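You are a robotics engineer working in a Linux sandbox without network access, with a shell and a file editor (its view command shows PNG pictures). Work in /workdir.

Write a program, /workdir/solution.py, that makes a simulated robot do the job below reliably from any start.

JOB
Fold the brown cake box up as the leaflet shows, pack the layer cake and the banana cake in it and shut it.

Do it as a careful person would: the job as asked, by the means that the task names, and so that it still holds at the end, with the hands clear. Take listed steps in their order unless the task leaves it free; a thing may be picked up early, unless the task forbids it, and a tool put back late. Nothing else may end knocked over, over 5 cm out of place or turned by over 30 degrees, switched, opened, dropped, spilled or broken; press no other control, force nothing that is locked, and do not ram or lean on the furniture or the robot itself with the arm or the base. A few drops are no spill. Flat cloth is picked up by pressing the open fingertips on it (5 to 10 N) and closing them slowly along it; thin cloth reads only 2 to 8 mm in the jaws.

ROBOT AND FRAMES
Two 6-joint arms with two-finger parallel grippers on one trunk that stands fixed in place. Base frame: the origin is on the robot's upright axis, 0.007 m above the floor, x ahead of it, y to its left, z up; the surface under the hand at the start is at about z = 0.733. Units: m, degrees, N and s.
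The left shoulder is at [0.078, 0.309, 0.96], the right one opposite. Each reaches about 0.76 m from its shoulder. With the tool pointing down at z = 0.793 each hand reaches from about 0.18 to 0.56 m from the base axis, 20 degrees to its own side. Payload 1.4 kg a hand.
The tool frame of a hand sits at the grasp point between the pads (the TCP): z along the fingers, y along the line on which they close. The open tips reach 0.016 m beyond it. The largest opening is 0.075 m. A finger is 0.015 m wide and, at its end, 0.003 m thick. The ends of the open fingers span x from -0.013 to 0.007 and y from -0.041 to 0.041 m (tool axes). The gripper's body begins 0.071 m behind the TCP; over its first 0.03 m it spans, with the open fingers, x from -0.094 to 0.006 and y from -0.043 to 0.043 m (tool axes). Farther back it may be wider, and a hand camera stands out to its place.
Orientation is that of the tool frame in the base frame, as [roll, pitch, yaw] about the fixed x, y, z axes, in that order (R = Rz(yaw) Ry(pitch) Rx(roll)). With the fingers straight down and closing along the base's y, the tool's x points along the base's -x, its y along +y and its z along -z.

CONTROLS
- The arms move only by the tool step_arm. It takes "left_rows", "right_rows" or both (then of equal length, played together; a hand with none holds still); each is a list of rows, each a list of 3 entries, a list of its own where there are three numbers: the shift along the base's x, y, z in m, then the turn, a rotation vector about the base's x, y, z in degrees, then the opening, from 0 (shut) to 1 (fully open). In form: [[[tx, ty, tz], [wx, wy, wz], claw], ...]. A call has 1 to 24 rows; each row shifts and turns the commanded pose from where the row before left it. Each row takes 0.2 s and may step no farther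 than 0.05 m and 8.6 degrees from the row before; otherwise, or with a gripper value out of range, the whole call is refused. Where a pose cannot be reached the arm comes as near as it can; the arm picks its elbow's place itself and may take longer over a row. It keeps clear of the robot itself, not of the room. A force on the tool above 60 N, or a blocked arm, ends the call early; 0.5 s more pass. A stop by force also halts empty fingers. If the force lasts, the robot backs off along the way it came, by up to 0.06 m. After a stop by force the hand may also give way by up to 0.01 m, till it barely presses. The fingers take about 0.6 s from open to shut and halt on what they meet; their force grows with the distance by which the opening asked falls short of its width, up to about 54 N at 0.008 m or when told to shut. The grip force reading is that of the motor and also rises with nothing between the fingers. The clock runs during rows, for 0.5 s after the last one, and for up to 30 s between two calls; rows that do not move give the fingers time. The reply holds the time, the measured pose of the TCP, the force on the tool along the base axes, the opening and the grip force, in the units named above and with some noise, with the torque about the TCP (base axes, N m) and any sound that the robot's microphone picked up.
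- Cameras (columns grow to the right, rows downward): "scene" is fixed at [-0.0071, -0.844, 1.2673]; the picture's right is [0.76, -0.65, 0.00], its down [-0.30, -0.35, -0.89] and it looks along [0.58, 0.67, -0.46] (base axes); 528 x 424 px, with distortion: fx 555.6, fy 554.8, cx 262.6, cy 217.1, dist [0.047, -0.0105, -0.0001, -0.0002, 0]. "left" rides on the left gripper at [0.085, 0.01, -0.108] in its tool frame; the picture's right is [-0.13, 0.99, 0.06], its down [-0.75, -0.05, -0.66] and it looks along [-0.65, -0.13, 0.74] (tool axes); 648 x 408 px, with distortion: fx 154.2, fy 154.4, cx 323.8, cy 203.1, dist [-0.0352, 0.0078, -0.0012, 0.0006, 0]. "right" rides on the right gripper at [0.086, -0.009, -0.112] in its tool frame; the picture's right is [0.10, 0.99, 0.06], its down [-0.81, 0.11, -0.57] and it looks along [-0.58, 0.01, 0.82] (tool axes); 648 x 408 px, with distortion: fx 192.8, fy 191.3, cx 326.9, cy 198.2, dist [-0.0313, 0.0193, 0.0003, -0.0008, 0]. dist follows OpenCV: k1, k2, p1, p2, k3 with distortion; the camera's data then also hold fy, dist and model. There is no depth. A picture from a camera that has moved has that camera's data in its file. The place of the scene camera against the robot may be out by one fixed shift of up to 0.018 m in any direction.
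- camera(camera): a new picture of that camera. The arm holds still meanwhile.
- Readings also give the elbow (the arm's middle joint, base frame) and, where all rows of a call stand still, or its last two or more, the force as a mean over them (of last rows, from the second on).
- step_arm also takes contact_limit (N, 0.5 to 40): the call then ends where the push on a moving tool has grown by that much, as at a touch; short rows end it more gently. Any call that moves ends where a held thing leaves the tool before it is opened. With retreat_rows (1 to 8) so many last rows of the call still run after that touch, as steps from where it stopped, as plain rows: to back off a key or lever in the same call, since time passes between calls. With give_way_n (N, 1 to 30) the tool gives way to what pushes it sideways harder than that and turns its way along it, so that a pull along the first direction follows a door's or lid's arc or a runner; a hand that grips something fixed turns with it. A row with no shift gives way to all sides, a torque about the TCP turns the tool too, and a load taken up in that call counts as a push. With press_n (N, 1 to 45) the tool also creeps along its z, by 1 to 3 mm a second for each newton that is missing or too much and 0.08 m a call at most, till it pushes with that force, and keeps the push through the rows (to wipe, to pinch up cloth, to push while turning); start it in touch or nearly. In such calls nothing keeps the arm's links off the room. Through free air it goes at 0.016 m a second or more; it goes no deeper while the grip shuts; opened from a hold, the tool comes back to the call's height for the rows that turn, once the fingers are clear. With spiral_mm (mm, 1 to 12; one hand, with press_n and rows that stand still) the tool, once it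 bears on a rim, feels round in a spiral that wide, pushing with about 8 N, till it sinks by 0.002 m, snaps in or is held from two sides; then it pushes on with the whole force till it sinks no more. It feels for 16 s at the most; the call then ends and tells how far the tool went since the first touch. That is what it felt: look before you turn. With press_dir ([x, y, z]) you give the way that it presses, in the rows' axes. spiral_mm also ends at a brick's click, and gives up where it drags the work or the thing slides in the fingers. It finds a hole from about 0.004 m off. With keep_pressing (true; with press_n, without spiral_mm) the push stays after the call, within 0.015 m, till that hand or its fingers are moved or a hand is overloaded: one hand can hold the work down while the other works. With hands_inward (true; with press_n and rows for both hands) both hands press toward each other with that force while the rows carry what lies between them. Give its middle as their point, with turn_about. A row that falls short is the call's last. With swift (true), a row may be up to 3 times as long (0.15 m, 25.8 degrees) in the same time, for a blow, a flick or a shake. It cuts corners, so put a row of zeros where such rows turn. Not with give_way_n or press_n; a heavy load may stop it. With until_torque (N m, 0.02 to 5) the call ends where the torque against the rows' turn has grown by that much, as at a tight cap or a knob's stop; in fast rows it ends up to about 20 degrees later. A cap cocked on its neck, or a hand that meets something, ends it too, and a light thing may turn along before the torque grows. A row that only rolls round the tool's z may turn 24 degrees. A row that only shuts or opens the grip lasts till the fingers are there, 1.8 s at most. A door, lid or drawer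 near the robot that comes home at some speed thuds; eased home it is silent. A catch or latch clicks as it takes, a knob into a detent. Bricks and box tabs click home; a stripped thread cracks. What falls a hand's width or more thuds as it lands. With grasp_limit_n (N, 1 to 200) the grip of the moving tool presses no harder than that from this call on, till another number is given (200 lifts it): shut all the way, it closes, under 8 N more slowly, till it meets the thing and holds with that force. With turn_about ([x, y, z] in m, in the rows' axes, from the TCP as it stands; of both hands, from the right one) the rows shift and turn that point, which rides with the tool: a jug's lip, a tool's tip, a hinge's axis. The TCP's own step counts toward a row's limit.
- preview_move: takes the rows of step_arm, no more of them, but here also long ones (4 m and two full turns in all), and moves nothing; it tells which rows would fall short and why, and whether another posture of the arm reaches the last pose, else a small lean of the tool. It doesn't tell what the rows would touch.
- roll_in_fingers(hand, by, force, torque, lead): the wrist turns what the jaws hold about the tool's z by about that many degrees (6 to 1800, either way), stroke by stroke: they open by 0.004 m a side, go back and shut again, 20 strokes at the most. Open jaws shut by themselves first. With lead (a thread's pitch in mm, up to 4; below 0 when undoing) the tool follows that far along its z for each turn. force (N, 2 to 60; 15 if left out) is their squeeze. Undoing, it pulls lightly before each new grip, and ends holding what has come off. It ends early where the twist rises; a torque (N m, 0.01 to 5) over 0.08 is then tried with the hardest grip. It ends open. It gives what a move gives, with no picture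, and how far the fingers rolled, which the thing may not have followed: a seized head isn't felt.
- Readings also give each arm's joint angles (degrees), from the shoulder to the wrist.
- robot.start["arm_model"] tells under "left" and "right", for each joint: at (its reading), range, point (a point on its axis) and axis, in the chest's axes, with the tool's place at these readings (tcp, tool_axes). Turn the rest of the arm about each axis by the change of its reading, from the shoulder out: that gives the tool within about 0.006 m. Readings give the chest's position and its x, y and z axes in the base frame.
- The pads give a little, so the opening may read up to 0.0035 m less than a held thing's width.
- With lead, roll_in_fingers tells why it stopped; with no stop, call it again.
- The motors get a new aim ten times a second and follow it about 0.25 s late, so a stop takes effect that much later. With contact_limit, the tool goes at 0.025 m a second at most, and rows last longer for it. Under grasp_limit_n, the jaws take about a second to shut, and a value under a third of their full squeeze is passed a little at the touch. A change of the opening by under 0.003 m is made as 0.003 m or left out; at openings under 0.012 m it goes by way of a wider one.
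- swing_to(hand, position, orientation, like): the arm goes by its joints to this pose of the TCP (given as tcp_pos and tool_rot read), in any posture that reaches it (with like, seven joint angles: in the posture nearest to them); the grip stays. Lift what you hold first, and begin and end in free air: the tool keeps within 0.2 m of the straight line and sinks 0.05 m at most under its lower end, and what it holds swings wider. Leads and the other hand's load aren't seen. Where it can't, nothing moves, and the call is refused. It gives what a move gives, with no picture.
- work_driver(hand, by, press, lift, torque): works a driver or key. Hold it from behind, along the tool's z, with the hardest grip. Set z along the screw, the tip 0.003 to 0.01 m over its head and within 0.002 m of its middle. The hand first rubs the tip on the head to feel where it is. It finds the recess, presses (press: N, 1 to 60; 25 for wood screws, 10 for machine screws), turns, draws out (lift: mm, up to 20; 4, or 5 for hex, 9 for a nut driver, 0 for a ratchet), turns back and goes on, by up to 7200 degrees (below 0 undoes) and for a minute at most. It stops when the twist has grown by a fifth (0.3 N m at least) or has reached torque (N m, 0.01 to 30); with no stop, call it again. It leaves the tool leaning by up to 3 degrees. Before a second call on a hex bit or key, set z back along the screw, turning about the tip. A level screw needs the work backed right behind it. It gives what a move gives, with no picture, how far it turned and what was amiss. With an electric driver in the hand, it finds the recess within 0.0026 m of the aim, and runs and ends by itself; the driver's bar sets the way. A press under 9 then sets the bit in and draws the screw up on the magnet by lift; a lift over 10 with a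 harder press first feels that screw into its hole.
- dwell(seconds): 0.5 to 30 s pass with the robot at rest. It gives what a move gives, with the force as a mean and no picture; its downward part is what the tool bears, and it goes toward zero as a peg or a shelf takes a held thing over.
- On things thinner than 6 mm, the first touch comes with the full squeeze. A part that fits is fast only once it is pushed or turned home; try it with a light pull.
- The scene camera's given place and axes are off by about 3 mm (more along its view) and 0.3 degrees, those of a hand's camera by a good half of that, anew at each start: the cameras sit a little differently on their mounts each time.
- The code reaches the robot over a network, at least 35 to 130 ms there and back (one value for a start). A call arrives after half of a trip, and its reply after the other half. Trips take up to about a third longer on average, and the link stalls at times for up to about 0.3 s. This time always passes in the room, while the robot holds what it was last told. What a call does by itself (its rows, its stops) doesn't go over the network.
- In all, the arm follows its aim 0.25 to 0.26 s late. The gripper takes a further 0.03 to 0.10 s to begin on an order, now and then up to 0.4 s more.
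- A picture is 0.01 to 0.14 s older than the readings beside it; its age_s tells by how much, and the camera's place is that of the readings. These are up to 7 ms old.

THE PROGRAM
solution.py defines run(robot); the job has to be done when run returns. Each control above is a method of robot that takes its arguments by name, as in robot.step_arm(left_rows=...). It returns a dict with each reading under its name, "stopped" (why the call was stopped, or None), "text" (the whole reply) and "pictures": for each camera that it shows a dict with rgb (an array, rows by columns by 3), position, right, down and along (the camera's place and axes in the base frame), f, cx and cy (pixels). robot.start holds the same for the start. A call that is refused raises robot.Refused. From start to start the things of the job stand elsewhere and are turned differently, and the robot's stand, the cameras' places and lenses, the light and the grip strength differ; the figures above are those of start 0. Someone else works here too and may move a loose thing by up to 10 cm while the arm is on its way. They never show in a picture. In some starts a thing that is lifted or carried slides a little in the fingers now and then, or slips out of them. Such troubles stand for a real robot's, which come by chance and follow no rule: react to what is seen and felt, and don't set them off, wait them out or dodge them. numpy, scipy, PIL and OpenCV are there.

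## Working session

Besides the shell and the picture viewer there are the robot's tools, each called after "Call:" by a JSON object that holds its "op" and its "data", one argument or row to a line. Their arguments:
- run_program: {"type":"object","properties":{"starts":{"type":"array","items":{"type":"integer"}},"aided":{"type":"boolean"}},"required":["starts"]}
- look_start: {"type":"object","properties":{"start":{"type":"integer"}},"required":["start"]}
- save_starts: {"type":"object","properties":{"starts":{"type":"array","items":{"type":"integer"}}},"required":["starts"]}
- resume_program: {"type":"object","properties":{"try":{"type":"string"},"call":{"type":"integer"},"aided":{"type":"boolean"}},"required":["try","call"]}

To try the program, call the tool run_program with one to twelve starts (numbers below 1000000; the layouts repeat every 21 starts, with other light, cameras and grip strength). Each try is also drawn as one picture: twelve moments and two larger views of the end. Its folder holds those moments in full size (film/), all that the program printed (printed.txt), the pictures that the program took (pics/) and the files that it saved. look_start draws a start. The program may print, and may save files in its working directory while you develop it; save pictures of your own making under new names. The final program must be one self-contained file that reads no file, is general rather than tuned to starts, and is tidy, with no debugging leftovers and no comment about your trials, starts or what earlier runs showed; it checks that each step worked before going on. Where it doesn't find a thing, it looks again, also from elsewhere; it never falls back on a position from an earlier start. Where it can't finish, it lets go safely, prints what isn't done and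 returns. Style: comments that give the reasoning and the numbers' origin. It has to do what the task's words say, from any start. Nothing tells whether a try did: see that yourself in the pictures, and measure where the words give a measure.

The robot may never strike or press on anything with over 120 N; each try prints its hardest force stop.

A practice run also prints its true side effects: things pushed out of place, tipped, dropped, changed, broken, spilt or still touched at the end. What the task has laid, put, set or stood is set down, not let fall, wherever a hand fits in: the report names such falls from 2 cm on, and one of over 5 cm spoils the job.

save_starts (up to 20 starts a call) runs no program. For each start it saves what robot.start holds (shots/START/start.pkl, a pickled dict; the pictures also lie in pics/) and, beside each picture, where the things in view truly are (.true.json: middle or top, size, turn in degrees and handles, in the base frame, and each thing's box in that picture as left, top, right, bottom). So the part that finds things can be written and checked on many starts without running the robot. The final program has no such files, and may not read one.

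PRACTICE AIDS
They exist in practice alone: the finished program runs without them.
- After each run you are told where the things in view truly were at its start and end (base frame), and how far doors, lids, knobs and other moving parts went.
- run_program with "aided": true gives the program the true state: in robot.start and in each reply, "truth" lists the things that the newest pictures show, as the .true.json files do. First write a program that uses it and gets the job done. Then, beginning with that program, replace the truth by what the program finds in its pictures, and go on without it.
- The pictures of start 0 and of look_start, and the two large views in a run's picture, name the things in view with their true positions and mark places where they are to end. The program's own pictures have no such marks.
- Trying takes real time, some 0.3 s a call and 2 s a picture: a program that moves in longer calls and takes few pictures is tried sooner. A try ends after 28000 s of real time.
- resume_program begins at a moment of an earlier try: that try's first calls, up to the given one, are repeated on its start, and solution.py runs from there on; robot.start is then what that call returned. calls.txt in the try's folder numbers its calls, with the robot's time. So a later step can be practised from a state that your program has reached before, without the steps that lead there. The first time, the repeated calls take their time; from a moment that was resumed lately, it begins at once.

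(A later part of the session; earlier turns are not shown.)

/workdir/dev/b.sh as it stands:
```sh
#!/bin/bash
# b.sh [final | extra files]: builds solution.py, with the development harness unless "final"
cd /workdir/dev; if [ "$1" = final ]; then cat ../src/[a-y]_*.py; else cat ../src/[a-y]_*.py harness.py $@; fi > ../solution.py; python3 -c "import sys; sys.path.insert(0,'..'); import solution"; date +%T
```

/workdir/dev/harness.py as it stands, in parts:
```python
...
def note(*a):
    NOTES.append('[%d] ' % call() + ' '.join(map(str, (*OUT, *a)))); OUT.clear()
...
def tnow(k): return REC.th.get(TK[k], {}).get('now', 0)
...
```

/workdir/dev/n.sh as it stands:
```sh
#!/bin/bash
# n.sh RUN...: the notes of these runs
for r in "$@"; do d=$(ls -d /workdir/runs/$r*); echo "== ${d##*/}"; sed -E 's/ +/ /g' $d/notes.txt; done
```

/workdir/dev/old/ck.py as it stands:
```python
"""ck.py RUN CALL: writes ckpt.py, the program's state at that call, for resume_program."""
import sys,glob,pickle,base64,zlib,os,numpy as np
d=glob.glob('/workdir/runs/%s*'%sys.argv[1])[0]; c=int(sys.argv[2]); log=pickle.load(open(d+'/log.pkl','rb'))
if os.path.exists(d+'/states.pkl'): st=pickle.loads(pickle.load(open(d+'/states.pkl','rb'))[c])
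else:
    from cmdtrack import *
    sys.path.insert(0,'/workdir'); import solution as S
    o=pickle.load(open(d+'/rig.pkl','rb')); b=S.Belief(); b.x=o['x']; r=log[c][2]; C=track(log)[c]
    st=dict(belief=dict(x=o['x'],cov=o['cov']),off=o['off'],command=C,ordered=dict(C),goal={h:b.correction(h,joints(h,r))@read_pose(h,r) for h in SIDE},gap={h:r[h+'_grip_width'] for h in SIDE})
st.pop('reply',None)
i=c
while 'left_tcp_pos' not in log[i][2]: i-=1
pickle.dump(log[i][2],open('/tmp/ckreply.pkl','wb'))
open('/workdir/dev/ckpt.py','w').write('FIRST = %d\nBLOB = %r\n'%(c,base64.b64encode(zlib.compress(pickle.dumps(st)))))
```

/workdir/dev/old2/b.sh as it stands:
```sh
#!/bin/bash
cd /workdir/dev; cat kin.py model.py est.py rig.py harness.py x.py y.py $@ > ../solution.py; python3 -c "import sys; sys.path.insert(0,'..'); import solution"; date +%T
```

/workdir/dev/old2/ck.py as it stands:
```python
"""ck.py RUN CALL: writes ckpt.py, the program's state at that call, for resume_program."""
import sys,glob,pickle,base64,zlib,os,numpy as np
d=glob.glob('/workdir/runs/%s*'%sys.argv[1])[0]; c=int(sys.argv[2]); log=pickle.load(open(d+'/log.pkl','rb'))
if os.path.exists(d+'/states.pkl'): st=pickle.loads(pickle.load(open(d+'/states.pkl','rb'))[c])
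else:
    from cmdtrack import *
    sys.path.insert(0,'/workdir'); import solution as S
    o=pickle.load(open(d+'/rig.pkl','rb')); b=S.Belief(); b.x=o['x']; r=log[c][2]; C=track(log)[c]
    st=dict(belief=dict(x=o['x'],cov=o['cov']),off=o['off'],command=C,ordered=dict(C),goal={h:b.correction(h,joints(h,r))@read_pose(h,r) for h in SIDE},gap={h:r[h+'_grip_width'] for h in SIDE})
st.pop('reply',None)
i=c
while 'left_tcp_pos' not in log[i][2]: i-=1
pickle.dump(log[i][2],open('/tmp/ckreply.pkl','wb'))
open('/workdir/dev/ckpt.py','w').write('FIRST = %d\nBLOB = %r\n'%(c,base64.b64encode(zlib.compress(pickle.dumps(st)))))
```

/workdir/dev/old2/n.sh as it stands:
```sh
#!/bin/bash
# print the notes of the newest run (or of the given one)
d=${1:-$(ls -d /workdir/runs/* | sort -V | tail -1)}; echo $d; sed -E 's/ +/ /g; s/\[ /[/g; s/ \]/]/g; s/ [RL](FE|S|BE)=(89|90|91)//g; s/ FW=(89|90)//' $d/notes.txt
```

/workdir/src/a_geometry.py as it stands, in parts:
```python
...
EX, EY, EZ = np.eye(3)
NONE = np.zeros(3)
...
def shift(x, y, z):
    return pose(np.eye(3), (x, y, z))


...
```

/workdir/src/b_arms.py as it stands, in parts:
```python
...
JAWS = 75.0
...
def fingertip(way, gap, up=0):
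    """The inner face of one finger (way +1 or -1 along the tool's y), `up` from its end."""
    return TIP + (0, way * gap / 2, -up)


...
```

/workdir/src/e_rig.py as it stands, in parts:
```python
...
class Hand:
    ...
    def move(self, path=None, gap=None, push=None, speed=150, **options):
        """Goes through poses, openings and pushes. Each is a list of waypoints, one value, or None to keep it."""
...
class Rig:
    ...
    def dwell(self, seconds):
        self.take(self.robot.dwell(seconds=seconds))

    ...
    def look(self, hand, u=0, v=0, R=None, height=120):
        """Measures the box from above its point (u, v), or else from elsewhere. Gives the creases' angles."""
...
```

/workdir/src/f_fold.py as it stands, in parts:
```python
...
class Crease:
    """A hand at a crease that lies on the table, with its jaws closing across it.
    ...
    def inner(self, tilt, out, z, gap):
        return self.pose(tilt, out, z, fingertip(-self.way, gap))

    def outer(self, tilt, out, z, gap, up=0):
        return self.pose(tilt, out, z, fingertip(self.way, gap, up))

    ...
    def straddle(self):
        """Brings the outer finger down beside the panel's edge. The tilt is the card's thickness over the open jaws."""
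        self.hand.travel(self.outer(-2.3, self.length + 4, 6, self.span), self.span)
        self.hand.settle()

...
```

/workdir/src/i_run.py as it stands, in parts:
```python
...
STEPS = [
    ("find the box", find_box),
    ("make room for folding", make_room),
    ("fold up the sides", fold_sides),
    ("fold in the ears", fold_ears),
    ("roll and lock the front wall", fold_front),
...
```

View /workdir/runs/055_start0/film.png

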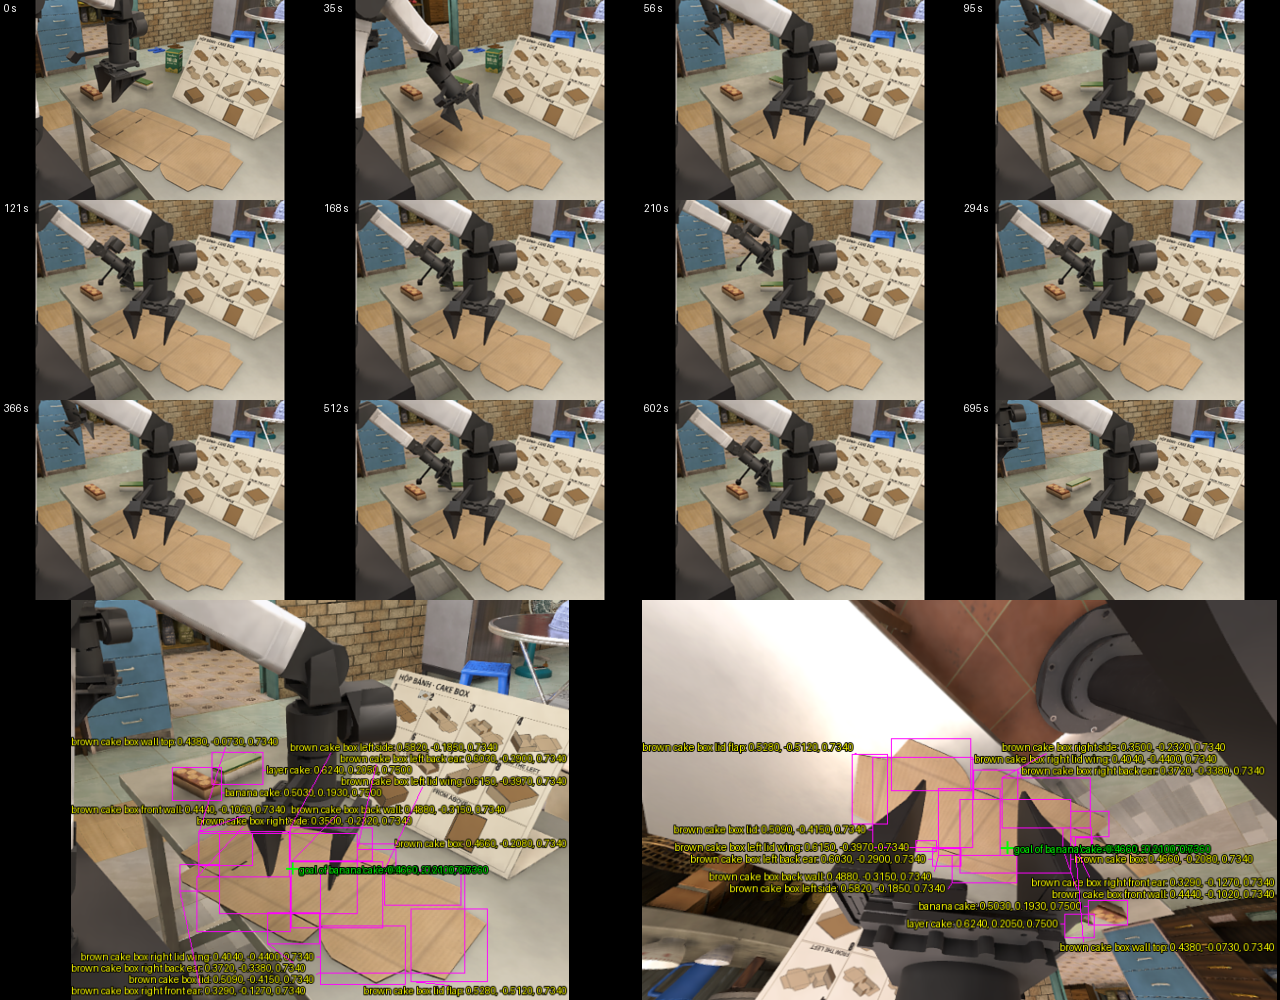

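```bash
cd /workdir/dev && cat trb.py; cat st.py; ./py trb.py 055_start0 left 112 158 | cut -c1-200
```

```text
"""trb.py RUN hand a b: the fingertips in the base frame (less the calibration's offset), with the true cakes"""
from ld import *
run,h,a,b=sys.argv[1:5]; L=load(run); S,K=pickle.load(open(rundir(run)+'/states.pkl','rb')); a,b=int(a),int(b)
c=min(k for k in S if k>=a) if max(S)>=a else max(S); st=pickle.loads(S[c]); B=Belief(st['x'],st['cov']); th={}; old={}
f=lambda v:','.join('%d'%x for x in np.round(v))
for i,x in enumerate(L[:b]):
    if not x: continue
    n,k,r=x; th.update({x['name']:x for x in r.get('truth',[])})
    if i<a or h+'_grip_width' not in r: continue
    q=read_joints(h,r); T=shift(*-st['off'][:2],-B.place[2]+1.5)@B.correction(h,q)@read_pose(h,r); w=r[h+'_grip_width']*1e3; rows=k.get(h+'_rows')
    now={c:c[:3]+f(np.r_[1000*np.array(th[c]['centre']),th[c]['yaw'],th[c]['tilt']]) for c in CAKES if c in th}
    print(i,'%d g%.0f'%(len(rows),rows[-1][2]*75) if rows else n[:2],'w%.0f %.0fN'%(w,r[h+'_grip_force']),f(apply(T,fingertip(1,w))),f(apply(T,fingertip(-1,w))),'z',f(10*T[:3,2]),'F',f(r[h+'_wrist_force']),'q',f(q),*[v for c,v in now.items() if v!=old.get(c)],r['stopped'] or '',r.get('heard') or ''); old=now
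from ld import *
class Stub:
    def __init__(s,r): s.start=r
def rig_at(run,c,L=None):
    L=L or load(run); S,K=pickle.load(open(rundir(run)+'/states.pkl','rb')); st=pickle.loads(S[max(k for k in S if k<=c)])
    rig=Rig(Stub(reading(L,c))); rig.belief=Belief(*K[c]) if c in K else Belief(st['x'],st['cov']); rig.cakes={k:Cake(k,*v) for k,v in st['cakes'].items()}; return rig,L
def view_at(L,c):
    (n,p),=L[c][2]['pictures'].items(); return View(n,p,reading(L,c))
112 20 g75 w75 0N 689,161,85 641,103,85 z 6,-5,-6 F -12,2,1 q -11,59,63,14,20,20 lay661,130,750,140,0 ban475,204,750,91,0  
113 1 g75 w75 0N 688,157,83 639,100,83 z 6,-5,-6 F 3,-1,0 q -12,58,64,13,20,20  
114 2 g75 w75 0N 687,154,46 638,97,46 z 6,-5,-6 F -2,1,2 q -12,62,66,7,20,20  
116 1 g70 w70 0N 681,150,42 637,96,42 z 6,-5,-6 F 2,-1,0 q -12,62,67,7,19,19  
117 2 g70 w70 0N 683,151,42 639,97,42 z 6,-5,-6 F -2,0,1 q -12,62,67,6,19,19  
118 2 g70 w70 0N 685,153,34 641,99,34 z 6,-5,-6 F 3,0,1 q -12,63,67,5,19,19  
119 2 g70 w70 0N 686,153,25 642,99,25 z 6,-5,-6 F -1,-1,0 q -12,64,67,4,19,19  
120 2 g70 w70 0N 684,155,15 640,101,14 z 6,-5,-6 F -6,2,2 q -12,65,68,2,19,19  
121 1 g56 w56 0N 680,149,15 645,106,15 z 6,-5,-6 F 0,0,1 q -12,65,68,1,19,19  
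122 1 g49 w49 0N 677,145,14 646,107,14 z 6,-5,-6 F 5,-1,-2 q -12,65,68,2,19,19  
123 1 g56 w56 0N 679,149,14 644,106,14 z 6,-5,-6 F 1,0,0 q -12,65,68,2,19,19  
124 1 g49 w49 0N 677,146,14 646,108,14 z 6,-5,-6 F 1,0,0 q -12,65,68,1,19,19  
125 1 g55 w55 0N 679,149,14 644,106,14 z 6,-5,-6 F 1,0,2 q -12,65,68,1,19,19  
126 1 g48 w48 0N 676,146,13 646,109,13 z 6,-5,-6 F -1,0,0 q -12,65,68,1,19,19  
127 1 g55 w55 0N 678,149,13 644,106,13 z 6,-5,-6 F 0,0,0 q -12,65,68,1,19,19  
128 1 g48 w48 0N 676,146,13 646,109,13 z 6,-5,-6 F 1,1,1 q -12,65,68,1,19,19  
129 1 g54 w54 0N 678,149,13 644,107,13 z 6,-5,-6 F 1,0,1 q -12,65,68,1,19,19  
130 1 g47 w47 0N 676,146,13 646,109,13 z 6,-5,-6 F 0,0,0 q -12,65,68,1,19,19  
131 1 g54 w54 0N 678,149,12 643,107,12 z 6,-5,-6 F 1,0,0 q -12,65,69,1,19,19  
132 1 g47 w46 9N 675,145,12 646,110,12 z 6,-5,-6 F -2,1,1 q -12,65,69,1,19,19 lay661,130,750,141,0  
133 2 g47 w46 8N 671,147,14 642,111,14 z 6,-5,-7 F -5,1,-1 q -12,65,68,4,19,19 lay657,131,751,141,2  
134 1 g47 w46 9N 676,146,25 647,110,25 z 6,-5,-6 F 8,-3,-4 q -12,64,67,5,19,19 lay662,130,761,141,1  
135 4 g47 w46 9N 607,154,31 593,111,30 z 7,-2,-6 F 5,-3,-2 q -18,50,96,-13,-2,1 lay603,134,769,162,1  
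136 1 g47 w46 8N 610,150,33 596,107,32 z 7,-2,-6 F -7,2,1 q -18,50,96,-14,-2,0 lay606,132,772,162,0  
137 1 g47 w46 9N 610,152,30 596,108,30 z 7,-2,-6 F -5,2,1 q -18,50,96,-14,-2,0 lay605,131,769,162,0  
138 1 g47 w46 8N 608,152,26 594,108,26 z 7,-2,-6 F -2,1,0 q -18,50,96,-14,-2,0 lay604,132,765,162,0  
139 1 g47 w46 8N 606,152,21 593,108,21 z 7,-2,-6 F -2,0,0 q -18,51,96,-14,-2,0 lay602,132,760,162,1 ban475,204,749,91,0  
140 1 g47 w46 9N 608,152,21 595,109,21 z 7,-2,-6 F -5,2,5 q -18,51,95,-14,-2,0 lay604,132,760,162,1 ban476,204,749,91,0  
141 1 g47 w46 8N 613,150,24 599,106,24 z 7,-2,-6 F -4,1,6 q -18,52,95,-16,-2,0 lay609,130,763,162,1 ban481,202,749,91,0  
142 1 g47 w46 8N 613,150,25 599,106,25 z 7,-2,-6 F 2,1,0 q -18,51,95,-16,-2,0 lay609,130,764,162,1  
143 4 g47 w46 9N 673,145,20 644,110,21 z 6,-5,-7 F -6,1,0 q -12,64,67,5,19,19 lay659,129,758,141,2 ban481,202,750,91,0  
144 1 g47 w46 8N 676,144,24 647,109,24 z 6,-5,-6 F 2,-1,-1 q -12,64,67,4,19,19 lay661,129,760,140,1  
145 1 g47 w46 8N 677,143,26 648,108,26 z 6,-5,-6 F 10,-2,-2 q -12,64,66,5,19,19 lay663,130,762,141,1  
146 1 g47 w46 9N 678,144,26 649,109,25 z 6,-5,-6 F 2,0,-1 q -12,64,66,5,19,19 lay663,130,762,141,0  
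147 1 g47 w46 9N 679,145,25 650,110,24 z 6,-5,-6 F 1,0,2 q -12,64,67,4,19,19 lay665,129,762,141,0  
148 1 g47 w46 8N 676,143,12 647,107,12 z 6,-5,-6 F -4,1,0 q -12,66,67,3,19,19 lay662,130,750,141,0  
149 1 g47 w46 8N 676,143,12 647,107,12 z 6,-5,-6 F 6,0,3 q -12,65,68,2,19,19  
150 1 g56 w56 0N 682,145,17 647,102,17 z 6,-5,-6 F 9,-1,-4 q -12,65,67,1,19,19  
151 4 g56 w56 0N 682,146,76 646,103,76 z 6,-5,-6 F -2,1,-2 q -12,58,67,9,19,19  
152 1 g56 w56 0N 683,146,87 647,103,86 z 6,-5,-6 F -2,0,-2 q -12,57,66,10,19,19  
153 10 g75 w75 0N 538,94,217 465,95,199 z 2,-1,-10 F 12,-6,3 q -30,43,51,73,-3,62  
155 24 g75 w75 0N 510,331,196 583,329,215 z 3,0,-10 F -4,0,-2 q 9,40,59,69,-1,-79  
157 20 g75 w75 0N 687,155,83 640,96,83 z 6,-5,-6 F -9,2,0 q -12,58,64,14,18,19  
```

```bash
cd /workdir && cat src/a_geometry.py src/b_arms.py src/c_blank.py | grep -v '^$'
```

```text
"""Folds the cake box, packs the layer cake and the banana cake in it and shuts it.
The blank is the measuring rod: fitting its outline to pictures gives the errors of the arms and cameras, and from
then on the box's place and the angle of every crease. Each step is planned from that state and checked against it.
Units are mm, degrees, N and s. The box's frame has its origin in the middle of the base's card, u pointing away from
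the robot ("near" to "far"), v from the back wall to the front wall, and z up.
"""
import itertools
import re
from contextlib import contextmanager, suppress
import cv2
import numpy as np
from scipy.spatial.transform import Rotation
EX, EY, EZ = np.eye(3)
NONE = np.zeros(3)
class Failed(Exception):
    """A step did not work, and the program has no further way of mending it."""
# ---------------------------------------------------------------- geometry
def sind(degrees):
    return np.sin(np.radians(degrees))
def cosd(degrees):
    return np.cos(np.radians(degrees))
def bearing(x, y):
    return np.degrees(np.arctan2(y, x))
def norm(v):
    return np.linalg.norm(v, axis=-1)
def unit(v):
    v = np.asarray(v, float)
    return v / (norm(v)[..., None] + 1e-12)
def rot(axis, degrees):
    return cv2.Rodrigues(unit(axis) * np.radians(degrees))[0]
def turn_between(A, B):
    """The rotation vector that takes pose A's axes to pose B's."""
    return np.degrees(Rotation.from_matrix(B[:3, :3] @ A[:3, :3].T).as_rotvec())
def pose(R, p=NONE):
    T = np.eye(4)
    T[:3, :3], T[:3, 3] = R, p
    return T
def shift(x, y, z):
    return pose(np.eye(3), (x, y, z))
def twist(x):
    """A small move from three shifts and three turns."""
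    return pose(cv2.Rodrigues(np.radians(x[3:6]))[0], x[:3])
def lying(x, y, z, yaw):
    return pose(rot(EZ, yaw), (x, y, z))
def inv(T):
    return pose(T[:3, :3].T, -T[:3, :3].T @ T[:3, 3])
def apply(T, points):
    return np.asarray(points, float) @ T[:3, :3].T + T[:3, 3]
def blend(A, B, t):
    w = turn_between(A, B)
    return pose(rot(w, t * norm(w)) @ A[:3, :3], A[:3, 3] + t * (B[:3, 3] - A[:3, 3]))
def corners(xs, ys, zs):
    return np.array([(x, y, z) for x in xs for y in ys for z in zs], float)
def climb(score, x, steps, finest):
    """Maximises a score by trying each number up and down, halving the steps down to `finest`."""
    x, steps, best = np.array(x, float), np.array(steps, float), score(x)
    for _ in range(40):
        before = best
        for i in np.flatnonzero(steps >= finest):
            for way in (1, -1):
                y = x.copy()
                y[i] += way * steps[i]
                if (value := score(y)) > best:
                    x, best = y, value
                    break
        if best == before:
            steps /= 2
    return x
# ---------------------------------------------------------------- the arms
# Link lengths and joint ranges are those of robot.start["arm_model"], the ranges less 2 degrees.
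SIDE = {"left": 1, "right": -1}
SHOULDER_OUT, UPPER, FORE, FORE_UP, WRIST = 20, 264, 245, 60, 74
TOOL = np.array([44, 0, 166.3])
LOW = np.array([-148.0, -88, 14, -88, -88, -118])
HIGH = np.array([148.0, 118, 175, 88, 88, 118])
TIP = np.array([0, 0, 16.0])  # the fingers' ends in the tool's frame
JAWS = 75.0
DOWN = np.diag([-1.0, 1, -1])
def foot(hand):
    return np.array([60.0, 300 * SIDE[hand], 960])
def read_joints(hand, reply):
    """The six real joints among the seven readings, with the mirroring of the right arm undone."""
    q, s = reply[hand + "_joint angles"], -SIDE[hand]
    return np.array([s * q[0], q[1], q[3], q[4], s * (q[5] - 90), s * q[6]])
def read_pose(hand, reply):
    R = Rotation.from_euler("xyz", reply[hand + "_tool_rot"], degrees=True).as_matrix()
    return pose(R, 1000 * np.array(reply[hand + "_tcp_pos"]))
def chain(hand, q):
    """The tool's pose, and a point and the direction of each joint's axis."""
    R1 = rot(EZ, q[0])
    R2 = R1 @ rot(EY, q[1])
    R3 = R2 @ rot(EY, q[2])
    R4 = R3 @ rot(EY, q[3])
    R5 = R4 @ rot(EX, q[4])
    R6 = R5 @ rot(EZ, q[5])
    p1 = foot(hand)
    p2 = p1 + R1[:, 0] * SHOULDER_OUT
    p3 = p2 + R2[:, 2] * UPPER
    p4 = p3 + R3[:, 2] * FORE - R3[:, 0] * FORE_UP
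    p5 = p4 + R4[:, 2] * WRIST
    axes = np.array([EZ, R1[:, 1], R1[:, 1], R1[:, 1], R4[:, 0], R5[:, 2]])
    return pose(R6, p5 + R6 @ TOOL), np.array([p1, p2, p3, p4, p5, p5]), axes
def solve(hand, T):
    """The joint angles for a tool pose, with the elbow up and the wrist unflipped."""
    R = T[:3, :3]
    w = T[:3, 3] - R @ TOOL - foot(hand)
    q1 = bearing(w[0], w[1])
    M = rot(EZ, -q1) @ R
    pitch = bearing(M[2, 2], M[0, 2]) % 360
    r = np.hypot(w[0], w[1]) - SHOULDER_OUT - WRIST * sind(pitch)
    z = w[2] - WRIST * cosd(pitch)
    fore = np.hypot(FORE, FORE_UP)
    bend = np.degrees(np.arccos(np.clip((r * r + z * z - UPPER ** 2 - fore ** 2) / (2 * UPPER * fore), -1, 1)))
    q2 = bearing(z, r) - bearing(UPPER + fore * cosd(bend), fore * sind(bend))
    q3 = bend + bearing(FORE, FORE_UP)
    return np.array([q1, q2, q3, pitch - q2 - q3, -np.degrees(np.arcsin(np.clip(M[1, 2], -1, 1))), bearing(M[1, 1], M[1, 0])])
def room(q):
    """Degrees left to the nearest joint stop. A nearly straight elbow counts as one: under 50 degrees, which is
    a room of 3, the hand can be 10 mm short of its reading."""
    return min((q - LOW).min(), (HIGH - q).min(), (q[2] - 25) / 9)
def aim(z, y):
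    """Tool axes with the fingers along z, closing as nearly along y as that allows."""
    z = unit(z)
    y = unit(y - np.dot(y, z) * z)
    return np.column_stack([np.cross(y, z), y, z])
def placed(R, point, at=TIP):
    """The tool pose that puts the tool's point `at` on `point`."""
    return pose(R, point - R @ at)
def fingertip(way, gap, up=0):
    """The inner face of one finger (way +1 or -1 along the tool's y), `up` from its end."""
    return TIP + (0, way * gap / 2, -up)
def hand_shapes(gap):
    """The gripper as convex lumps in the tool's frame: the task's figures, and the taper that the hand's camera shows."""
    finger = np.vstack([corners((-7, 6), (0, 3), [16]), corners([-45], (0, 10), [-28]), corners((-94, 7), (0, 20), (-52, -71))])
    fingers = [(finger + (0, gap / 2, 0)) * (1, way, 1) for way in (1, -1)]
    return fingers + [corners((-94, 8), (-45, 45), (-60, -90)), corners((-75, -13), (-30, 30), (-90, -200))]
CAMERA_LUMP = np.vstack([corners((72, 104), (-24, 24), (-100, -136)), corners([-20], (-6, 6), (-112, -128))])
def arm_shapes(hand, q):
    """The links as convex lumps in the base frame."""
    _, (_, shoulder, elbow, wrist, knuckle, _), axes = chain(hand, q)
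    up = -FORE_UP * (rot(EZ, q[0]) @ rot(EY, q[1] + q[2]))[:, 0]
    ball = unit(corners(*[(-1, 0, 1)] * 3))
    links = [(shoulder, elbow, 50), (elbow, elbow + up, 52), (elbow + up, wrist, 38), (wrist, knuckle, 58)]
    return [np.vstack([a + radius * ball, b + radius * ball]) for a, b, radius in links]
# ---------------------------------------------------------------- the blank
CARD = 3.0
# Where the creases lie on the blank, as measured on pictures of it.
HALF_U, HALF_V, WALL = 91.4, 81.5, 53.0
EAR_V, TOP_V, INNER_V, FLAP_V, WING_U = 78.3, 134.5, 141.3, -287.2, 87.0
LID_V = -TOP_V
def build_blank():
    """Each panel as (parent, a point of its crease, the crease's axis, outline), lying flat. Folding up is positive."""
    def both(*half):
        return [*half] + [(-u, v) for u, v in reversed(half)]
    panels = {
        "base": (None, (0, 0), EX, both((HALF_U, -HALF_V), (HALF_U, HALF_V))),
        "front": ("base", (0, HALF_V), EX, both((92.7, HALF_V), (92.7, TOP_V))),
        "top": ("front", (0, TOP_V), EX, both((89.3, TOP_V), (89.3, INNER_V))),
        "inner": ("top", (0, INNER_V), EX, both((89, INNER_V), (86.3, 193.2), (67.5, 193.2), (66, 196), (35.5, 196), (34, 193.2))),
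        "back": ("base", (0, -HALF_V), -EX, both((92.7, LID_V), (92.7, -HALF_V))),
        "lid": ("back", (0, LID_V), -EX, both((WING_U, FLAP_V), (WING_U, LID_V))),
        "flap": ("lid", (0, FLAP_V), -EX, both((71, -333), (83, FLAP_V))),
    }
    side = [(HALF_U, -EAR_V), (144.8, -EAR_V), (144.8, EAR_V), (HALF_U, EAR_V)]
    ear = [(95, EAR_V), (142.5, EAR_V), (142.5, 119), (133.3, 139.3), (95, 139.3)]
    wing = [(WING_U, -283), (132.2, -264.5), (132.2, -191.5), (120.5, -168.5), (105.5, -150.5), (WING_U, -139.7)]
    for s, end in ((-1, "near "), (1, "far ")):
        panels[end + "side"] = ("base", (s * HALF_U, 0), -s * EY, [(s * u, v) for u, v in side][::s])
        panels[end + "front ear"] = (end + "side", (0, EAR_V), EX, [(s * u, v) for u, v in ear][::s])
        panels[end + "back ear"] = (end + "side", (0, -EAR_V), -EX, [(s * u, -v) for u, v in ear][::-s])
        panels[end + "wing"] = ("lid", (s * WING_U, 0), -s * EY, [(s * u, v) for u, v in wing][::s])
    return {name: (parent, np.array([*at, 0]), axis, np.array([(u, v, 0) for u, v in outline]))
            for name, (parent, at, axis, outline) in panels.items()}
def edge_marks(outline, spacing=5):
    """Points along an anticlockwise outline, and the outward direction at each."""
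    points, outward = [], []
    for a, b in zip(outline, np.roll(outline, -1, 0)):
        n = int(norm(b - a) / spacing)
        points += [a + (b - a) * (i + 0.5) / n for i in range(n)]
        outward += [np.cross(unit(b - a), EZ)] * n
    return np.array(points), np.array(outward)
def finer(outline, spacing=30):
    """The outline with enough corners added to follow a wide lens's distortion."""
    return np.vstack([np.linspace(a, b, 1 + int(norm(b - a) / spacing), endpoint=False)
                      for a, b in zip(outline, np.roll(outline, -1, 0))])
PANELS = build_blank()
CREASES = list(PANELS)[1:]
MARKS = {name: edge_marks(panel[3]) for name, panel in PANELS.items()}
RIMS = {name: finer(panel[3]) for name, panel in PANELS.items()}
def panel_frames(angles):
    """For each panel, the move from its flat place to its folded one, in the box's frame."""
    frames = {"base": np.eye(4)}
    for name in CREASES:
        parent, at, axis, _ = PANELS[name]
        R = rot(axis, angles.get(name, 0.0))
        frames[name] = frames[parent] @ pose(R, at - R @ at)
    return frames
def outside(name, u, v, gap=0, **angles):
    """Where the blank's point (u, v) of a panel gets to when folded, taken `gap` off the box's outer face."""
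    return apply(panel_frames(angles)[name], (u, v, -CARD / 2 - gap))
```

```bash
cd /workdir/dev && for s in 5 6; do ./n.sh 055_start$s | cut -c1-1500; done
```

```text
== 055_start5
[35] cal 100,97,96,96,98,88,99,98,98,99,100,96,98,97 off -9,1,2,0 box488,-129,746,-6 lay450,303,759,0 ban654,120,759,0 #0 done
[108] <39 no ban> <44 ban q96 1,0,0> gripR 48.3/42.9 3.4N carry_cake: ban609,130,759,0 <69 lay q85 0,1,-1> grip 43.9/42.9 3.6N carry_cake: lay606,263,759,0 #1 done
[150] <111 100,98 1,3,0> stroke: ns=15 <124 99,98 2,2,0> stroke: ns=26 <135 100,99 2,2,0 ns~29> (ns=117) bend: ns=66 <150 93,99 1,-1,0> 
[160] <160 98,99 1,-2,0> box429,-227,746,0
[210] <163 99,99 1,-1,0> stroke: fs=16 <174 99,99 1,0,0> stroke: fs=27 <186 99,99 1,-2,0> (fs=114) bend: fs=64 box422,-226,746,0 <199 96,99 1,-1,0> (fs=148 ffe=-28 fbe=-28) bend: fs=87 ffe=-13 fbe=-13 <210 91,91 1,0,0> 
[220] <220 91,95 0,1,-1> box461,-172,746,0
[237] <223 98,93 1,0,-1> (ns=143 nfe=-18 nbe=-18) press_over: ns=85 nfe=-7 nbe=-7 <237 100,96 1,1,-1 nbe~1> 
[237] #2 done
[247] <247 96,96 0,-1,0> box426,-228,746,0
[265] hold: <256 99,98 1,-2,0 fbe~-15> (fs=90 fbe=151) fbe=89
[278] <269 96,95 1,-2,0 nbe~2> (ns=89 nbe=153) ns=85 nbe=90
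[297] <297 94,96 0,0,0> box420,-21,746,-1
[313] hold: <304 91,98 2,0,0> (ffe=148) ffe=88
[326] <317 86,96 1,0,0> (ns=91 nfe=148) ns=85 nfe=87
[326] #3 done
[974] <330 94,93 2,1,0> hold: (ffe=99 TO=14 IN=22) stroke: ffe=88 TO=1 IN=7 <351 92,88 2,1,0 TO~9> (ffe=95 TO=15 IN=28) stroke: ffe=88 TO=2 IN=11 <362 88,89 2,1,0 TO~12> swing_up: nfe=95 ffe=96 FR=91 TO=57 IN=28 LEFT LEFT LEFT roll_in: nfe=87 ffe=88 FR=61 TO=43 IN=69 box420,-14,746,1 <449 84,95 2,0,-1 TO~83 IN~87> hold: FR=50 push_up: FR=78 LEFT roll_in: FR=63 <523 86,99 0,0,0 TO~90 IN~88> hold: FR=51 push_up: FR=73 LEFT roll_in: FR=61 box423,-3,746,5 <600 86,99 0,0,-1 TO~90 IN~89> hold: FR=50 push_up: FR=77 LEFT roll_in: FR=60 <677 84,96 2,1,0 TO~92 IN~89> hold: FR=52 push_up: FR=73 roll_in: FR=60 box427,11,746,8 <752 83,97 3,0,-1 TO~88 IN~86> hold: FR=52 push_up: FR=80 LEFT roll_in: FR=63 <826 89,99 3,1,0 TO~82 IN~26> hold: FR=52 push_up: FR=80 LEFT roll_in: FR=64 box428,19,746,14 <903 88,97 2,0,-1 TO~72 IN~36> hold: FR=52 push_up: FR=82 LEFT LEFT roll_in: FR=64 box426,27,746,15 FAILED the front wall does not lock ns=90 FR=52 IN=78
[985] END ns=85 IN=71 cpu 39
== 055_start6
[35] cal 100,96,99,98,96,97,99,97,100,97,99,97,99,98 off -3,-1,0,0 box479,-88,739,51 lay589,227,754,0 ban517,452,754,0 #0 done
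[101] <39 no ban> <41 no lay> <41 no ban> <44 no ban> <50 lay q80 -1,-3,-1> grip 44.8/43.9 2.7N carry_cake: lay599,134,754,0 <92 no ban> <94 no ban> <97 no ban> #1 done
[263] <104 98,97 1,1,0> stroke: box472,-95,739,51 <117 99,97 2,-1,0 nfe~-4> stroke: box465,-103,739,52 <130 98,97 2,-1,0 nfe~-5> stroke: box458,-109,739,53 <144 97,98 1,1,1 nfe~-3> stroke: box451,-114,739,54 <157 97,97 -1,1,0 nfe~-4> stroke: ns=5 box441,-119,739,55 <168 99,98 1,1,0 nfe~-5> stroke: box428,-125,739,57 <180 100,99 1,0,0> stroke: ns=10 box419,-130,739,58 <193 99,96 2,0,0> stroke: ns=21 box420,-118,739,58 <204 100,97 -2,-1,0 ns~27> (box430,-102,739,57) bend: <220 99,91 1,1,0 ns~26 nfe~-4 nbe~-7> (box445,-83,739,56) bend: <234 100,97 1,0,1 ns~26 nfe~-3 nbe~-7> (ns=17 box453,-66,739,56) bend: <251 100,91 1,1,0 ns~26 nfe~-5 nbe~-10> (box465,-57,739,54) bend: FAILED the near side does not stay up 
[273] END cpu 30
```

View /workdir/runs/055_start6/film.png

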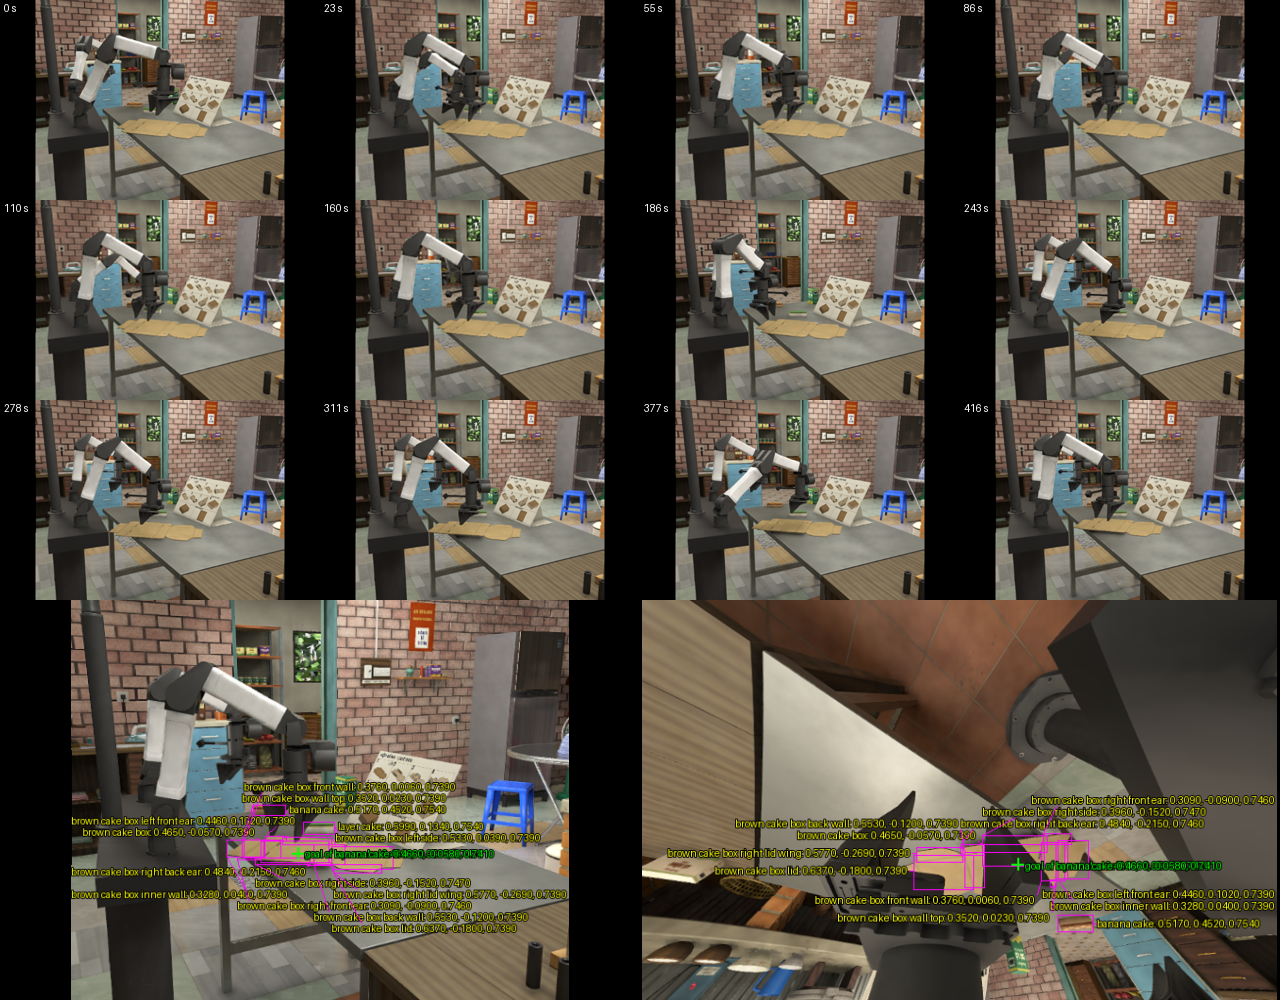

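```bash
cd /workdir/dev && cat tr.py | cut -c1-400; ./py tr.py 055_start6 right 104 132 "near side" | cut -c1-200; ./py tr.py 055_start6 right 194 222 "near side" | cut -c1-200
```

```text
"""tr.py RUN hand a b key...: the fingertips in the box's frame (by the calibration and the true box), with forces"""
from ld import *
run,h,a,b=sys.argv[1:5]; L=load(run); S,K=pickle.load(open(rundir(run)+'/states.pkl','rb')); a,b=int(a),int(b)
c=min(k for k in S if k>=a) if max(S)>=a else max(S); st=pickle.loads(S[c]); B=Belief(st['x'],st['cov']); look=max([k for k in K if k<=c]+[min(S)])
th={}; ref=None
for i,x in enumerate(L[:b]):
    if not x: continue
    n,k,r=x; th.update({x['name'].replace('brown cake box ',''):x for x in r.get('truth',[])})
    if i==min(look,a) and th: ref=tplace(th)
    if i<a or h+'_grip_width' not in r: continue
    d=tplace(th)-ref if th else np.zeros(4); q=read_joints(h,r); F=np.array(r[h+'_wrist_force']); T,pts,ax=chain(h,q)
    give=np.degrees(np.cross(ax,apply(T,TIP)-pts)@-F/STIFFNESS); box=lying(*(B.place+d*[1,1,0,1]))
    T=inv(box)@B.correction(h,q,slack=-FLEX*give)@read_pose(h,r); w=r[h+'_grip_width']*1e3; rows=k.get(h+'_rows'); f=lambda v:','.join('%d'%x for x in np.round(v))
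    print(i,'%d g%.0f'%(len(rows),rows[-1][2]*75) if rows else n[:2],'w%.0f %.0fN'%(w,r[h+'_grip_force']),f(apply(T,fingertip(1,w))),f(apply(T,fingertip(-1,w))),'F',f(-F@box[:3,:3]),'|',*['%.0f'%th[TK[x]]['now'] for x in sys.argv[5:] if th],'d'+f(d) if abs(d).max()>1.5 else '','STOP' if r['stopped'] else '')
105 3 g75 w75 0N -154,5,74 -79,5,75 F 4,-3,-1 | 0  
106 3 g75 w75 0N -149,2,8 -74,3,11 F 2,0,-4 | 0  
107 1 g75 w75 0N -149,-1,5 -75,-1,8 F -1,0,-1 | 0  
108 1 g75 w75 0N -150,0,6 -75,0,8 F 1,-1,0 | 0  
109 11 g75 w75 0N -151,-2,2 -76,-2,4 F 2,0,-23 | 0  
110 1 g0 w70 7N -146,0,2 -75,0,4 F 0,-2,-22 | 0  
111 5 g0 w47 0N -121,0,33 -80,0,11 F 4,-1,-23 | 0 d-4,-4,0,0 
112 dw w17 0N -85,-4,17 -69,-4,9 F -5,1,-19 | 0 d-11,-10,0,0 
113 13 g75 w75 0N -131,-6,76 -63,-7,43 F -8,2,2 | 0 d-7,-7,0,0 
114 2 g75 w75 0N -140,-3,109 -74,-4,73 F -1,-1,2 | 0 d-7,-7,0,0 
115 6 g75 w75 0N -208,44,108 -133,44,110 F -6,2,-1 | 0 d-7,-7,0,0 
118 3 g75 w75 0N -158,3,75 -83,3,76 F 5,-2,-1 | 0 d-7,-7,0,0 
119 1 g75 w75 0N -151,0,73 -76,-1,76 F 2,0,0 | 0 d-7,-7,0,0 
120 3 g75 w75 0N -145,-3,6 -70,-3,10 F 0,0,-3 | 0 d-7,-7,0,0 
121 1 g75 w75 0N -148,-2,5 -73,-2,9 F 0,1,1 | 0 d-7,-7,0,0 
122 11 g75 w75 0N -152,-1,1 -77,-1,3 F 1,-1,-22 | 0 d-7,-7,0,0 
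123 1 g0 w69 20N -142,-3,2 -73,-3,5 F -1,0,-24 | 0 d-8,-8,0,0 
124 5 g0 w51 0N -125,1,35 -80,1,11 F 3,-1,-24 | 0 d-10,-10,0,1 
125 dw w24 0N -95,-2,19 -73,-2,9 F -3,-1,-19 | 0 d-16,-16,0,1 
126 13 g75 w75 0N -145,-1,80 -80,-2,44 F 2,-2,0 | 0 d-14,-15,0,1 
127 2 g75 w75 0N -144,-2,110 -78,-3,74 F 1,0,1 | 0 d-14,-15,0,1 
128 6 g75 w75 0N -213,46,106 -138,45,107 F -3,1,-1 | 0 d-14,-15,0,1 
131 2 g75 w75 0N -156,54,75 -81,53,76 F 4,-1,-1 | 0 d-14,-15,0,1 
194 3 g75 w75 0N -77,2,78 -151,2,76 F 4,-2,-2 | 10  
195 3 g75 w75 0N -74,0,10 -148,0,7 F 1,0,-4 | 10  
196 11 g75 w75 1N -74,2,5 -149,2,2 F 1,-2,-22 | 10  
197 1 g0 w71 12N -73,-2,5 -143,-2,2 F -1,1,-23 | 10 d-2,-2,0,0 
198 5 g0 w56 4N -86,-2,9 -135,-2,36 F -2,3,-22 | 45  
199 dw w49 14N -96,0,10 -138,-1,34 F -1,1,-21 | 40 d2,4,0,0 
200 13 g75 w75 0N -96,-4,44 -162,-4,80 F 2,-1,2 | 21 d1,12,0,0 
201 2 g75 w75 0N -97,-6,75 -163,-6,110 F 0,-2,1 | 21 d1,12,0,0 
202 4 g75 w75 0N -163,-50,107 -238,-51,107 F -1,-1,-1 | 21 d1,12,0,0 
205 3 g75 w75 0N -76,1,78 -151,1,75 F 0,0,-2 | 21 d1,12,0,0 
206 3 g75 w75 0N -77,4,8 -151,4,5 F 0,0,-1 | 21 d1,12,0,0 
207 1 g75 w75 0N -82,9,7 -157,9,5 F 3,-3,-2 | 21 d1,12,0,0 
208 1 g75 w75 0N -77,6,8 -152,6,5 F 0,-1,-1 | 21 d1,12,0,0 
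209 1 g75 w75 0N -80,6,8 -154,6,6 F 1,-1,0 | 21 d1,12,0,0 
210 3 g59 w60 0N -91,6,3 -150,6,4 F 3,-2,-5 | 21 d2,13,0,0 
211 12 g3 w2 0N -116,3,29 -118,3,29 F 1,-1,-1 | 18 d11,28,0,-1 
212 1 g0 w0 39N -114,0,29 -114,0,29 F -1,0,-1 | 18 d11,28,0,-1 
213 7 g0 w0 39N -103,2,23 -103,2,23 F 5,-2,-2 | 18 d11,28,0,-1 
214 dw w0 39N -99,-1,21 -99,-1,21 F 2,0,0 | 18 d11,28,0,-1 
215 6 g0 w0 38N -113,-5,28 -113,-5,28 F -4,5,2 | 18 d11,28,0,-1 
216 5 g40 w40 0N -112,-2,32 -153,-2,32 F -2,2,0 | 18 d11,28,0,-1 
217 2 g40 w40 0N -115,1,76 -155,1,76 F -1,0,3 | 18 d11,28,0,-1 
218 4 g75 w75 0N -4,-37,101 -79,-37,103 F 6,-5,0 | 18 d11,28,0,-1 
221 4 g75 w75 0N -69,-3,79 -144,-4,75 F -4,3,0 | 18 d11,28,0,-1 
```

```bash
cd /workdir/dev && cat ck.py | cut -c1-300; cat > x.py <<'EOF'

def xstroke(c, grip, push, t0, keep, way=None, tilts=(2, 5, 8)):
    hand, length, span = c.hand, c.length, c.span
    if way: c.way = way
    c.straddle()
    hand.contact = fingertip(-c.way, span - 25)
    hand.move(c.outer(t0, length + 4, 0, span), push=[NONE, -push * EZ])
    if not keep: hand.contact = fingertip(-c.way, span - 7)
    hand.move(c.inner(t0, length + 7 - span, 3, span - 6), 0, grasp_limit_n=grip)
    hand.contact = fingertip(-c.way, span - 7)
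    gap = max(hand.width, length); o = ['w%.1f/%.0fN' % (hand.width, hand.squeeze)]
    c.rig.dwell(1); o += ['w%.1f/%.0fN' % (hand.width, hand.squeeze)]
    for tilt in tilts:
        hand.move(c.inner(tilt, length - gap, 3, gap)); o.append('t%d:%.1f w%.1f/%.0fN' % (tilt, tnow('near side'), hand.width, hand.squeeze))
        if hand.width < gap - 8: break
    hand.gap = hand.width
    hand.move(gap=JAWS, push=NONE, grasp_limit_n=200); hand.move(shift(0, 0, 40) @ hand.goal)
    note('X', grip, push, t0, keep, c.way, *o)
def xp(rig):
    for args in ((10, 25, -2.3, 0, 1), (10, 25, -2.3, 1, 1), (10, 25, -4, 1, 1), (10, 25, -2.3, 0, -1), (10, 25, -4, 1, -1), (16, 35, -2.3, 0, 1), (16, 35, -4, 1, 1), (20, 35, -4, 1, 1)):
        Crease(rig.right, 'near side', 0, 53.4).look(100)
        xstroke(Crease(rig.right, 'near side', 0, 53.4), *args)
STEPS[2] = ('x', xp)
EOF
./py ck.py 055_start6 103 2; ./b.sh ckpt.py x.py
```

```text
"""ck.py RUN CALL [LAST]: writes ckpt.py with the program's last saved state up to that call."""
import sys,glob,pickle,base64,zlib
d=glob.glob('/workdir/runs/%s*'%sys.argv[1])[0]; S=pickle.load(open(d+'/states.pkl','rb'))[0]; c=max(k for k in S if k<=int(sys.argv[2])); print(d,c,'step',pickle.loads(S[c])['step'])
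open('/workdir/dev/ckpt.py','w').write('FIRST = %d\nLAST = %s\nBLOB = %r\n'%(c,(sys.argv+['99'])[3],base64.b64encode(zlib.compress(S[c]))))
/workdir/runs/055_start6 101 step 2
16:44:00
```

Call:
{"op": "resume_program", "data": {
  "try": "055_start6",
  "call": 101,
  "aided": true
}}

```text
start 6: the program ran to its end; ended at 349 s after 135 calls; force stops 0; side effects: none; picture: runs/056_start6/film.png
truly, at the start (base frame, m): brown cake box middle [0.479, -0.088, 0.739], turned -129.0 degrees; layer cake middle [0.589, 0.227, 0.754], turned 149.0 degrees; brown cake box inside top [0.48, -0.089, 0.741], turned -129.0 degrees; banana cake middle [0.517, 0.452, 0.754], turned -24.0 degrees; brown cake box right back ear middle [0.487, -0.247, 0.739], turned to 0.0 degrees (shut 90.0, open 0.0); brown cake box right lid wing middle [0.577, -0.307, 0.739], turned to 0.0 degrees (shut 90.0, open 0.0); brown cake box right side middle [0.404, -0.179, 0.739], turned to 0.0 degrees (shut 90.0, open 0.0); brown cake box right front ear middle [0.321, -0.111, 0.739], turned to -0.0 degrees (shut 90.0, open 0.0); brown cake box back wall middle [0.562, -0.157, 0.739], turned to -0.0 degrees (shut 90.0, open 0.0); brown cake box lid middle [0.642, -0.222, 0.739], turned to 0.0 degrees (shut 90.0, open 0.0)
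truly, at the end (base frame, m): brown cake box middle [0.489, -0.087, 0.739], turned -131.0 degrees; layer cake middle [0.599, 0.134, 0.754], turned 162.0 degrees; brown cake box inside top [0.49, -0.088, 0.741], turned -131.0 degrees; banana cake middle [0.517, 0.452, 0.754], turned -24.0 degrees; brown cake box right back ear middle [0.493, -0.247, 0.739], turned to 0.0 degrees (shut 90.0, open 0.0); brown cake box right side middle [0.412, -0.176, 0.739], turned to 0.1 degrees (shut 90.0, open 0.0); brown cake box right lid wing middle [0.581, -0.309, 0.739], turned to 0.0 degrees (shut 90.0, open 0.0); brown cake box right front ear middle [0.331, -0.106, 0.739], turned to 0.0 degrees (shut 90.0, open 0.0); brown cake box left front ear middle [0.485, 0.073, 0.739], turned to 0.0 degrees (shut 90.0, open 0.0); brown cake box inner wall middle [0.362, 0.023, 0.739], turned to -0.0 degrees (shut 90.0, open 0.0); brown cake box wall top middle [0.384, 0.003, 0.739], turned to -0.0 degrees (shut 90.0, open 0.0); brown cake box back wall middle [0.571, -0.158, 0.739], turned to -0.0 degrees (shut 90.0, open 0.0); brown cake box front wall middle [0.407, -0.016, 0.739], turned to 0.0 degrees (shut 90.0, open 0.0); brown cake box lid middle [0.649, -0.225, 0.739], turned to 0.0 degrees (shut 90.0, open 0.0)
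truly, parts that move: brown cake box right back ear turns from 90 (shut) to 0 (open) degrees: 0 at the start, 0 to 0 on the way, 0 at the end; brown cake box right lid wing turns from 90 (shut) to 0 (open) degrees: 0 at the start, 0 to 0 on the way, 0 at the end; brown cake box right side turns from 90 (shut) to 0 (open) degrees: 0 at the start, 0 to 13.5 on the way, 0.1 at the end; brown cake box right front ear turns from 90 (shut) to 0 (open) degrees: -0 at the start, -0 to -0 on the way, 0 at the end; brown cake box back wall turns from 90 (shut) to 0 (open) degrees: -0 at the start, -0 to -0 on the way, -0 at the end; brown cake box lid turns from 90 (shut) to 0 (open) degrees: 0 at the start, 0 to 0 on the way, 0 at the end; brown cake box front wall turns from 90 (shut) to 0 (open) degrees: -0 at the start, -0 to -0 on the way, 0 at the end; brown cake box wall top turns from 90 (shut) to 0 (open) degrees: -0 at the start, -0 to -0 on the way, -0 at the end
The box is folded, packed and shut.
```

```bash
cd /workdir/dev && ./n.sh 056 | cut -c1-250
```

```text
== 056_start6
[116] <104 98,98 1,1,0> X 10 25 -2.3 0 1 w70.7/8N w70.7/8N t2:5.2 w70.5/7N t5:9.5 w70.3/6N t8:0.1 w56.0/0N
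[132] <120 98,97 0,1,1> X 10 25 -2.3 1 1 w69.3/13N w69.2/13N t2:5.7 w69.2/12N t5:9.7 w69.0/11N t8:13.5 w68.6/9N
[148] <136 99,96 0,1,0> X 10 25 -4 1 1 w64.8/13N w64.8/13N t2:5.6 w64.6/11N t5:9.3 w64.4/10N t8:12.8 w64.2/10N
[166] <152 98,96 0,0,0> X 10 25 -2.3 0 -1 w70.5/9N w70.5/9N t2:4.6 w70.5/8N t5:8.3 w70.1/7N t8:12.0 w69.9/6N
[183] <171 99,96 1,1,0> X 10 25 -4 1 -1 w64.8/14N w64.6/13N t2:4.8 w64.4/13N t5:9.0 w64.2/12N t8:12.7 w64.0/11N
[199] <188 99,98 0,2,1> X 16 35 -2.3 0 1 w69.3/14N w69.3/14N t2:5.4 w69.2/13N t5:9.1 w69.0/14N t8:13.3 w68.8/13N
[216] <203 99,96 0,1,1> X 16 35 -4 1 1 w66.1/15N w66.1/14N t2:6.4 w65.9/13N t5:9.7 w65.5/14N t8:13.3 w65.4/14N
[233] <220 99,96 1,0,0> X 20 35 -4 1 1 w65.5/19N w65.5/20N t2:5.5 w65.4/19N t5:9.0 w65.2/18N t8:13.3 w64.8/16N
[233] box489,-87,739,49 #2 done
[236] END cpu 3
```

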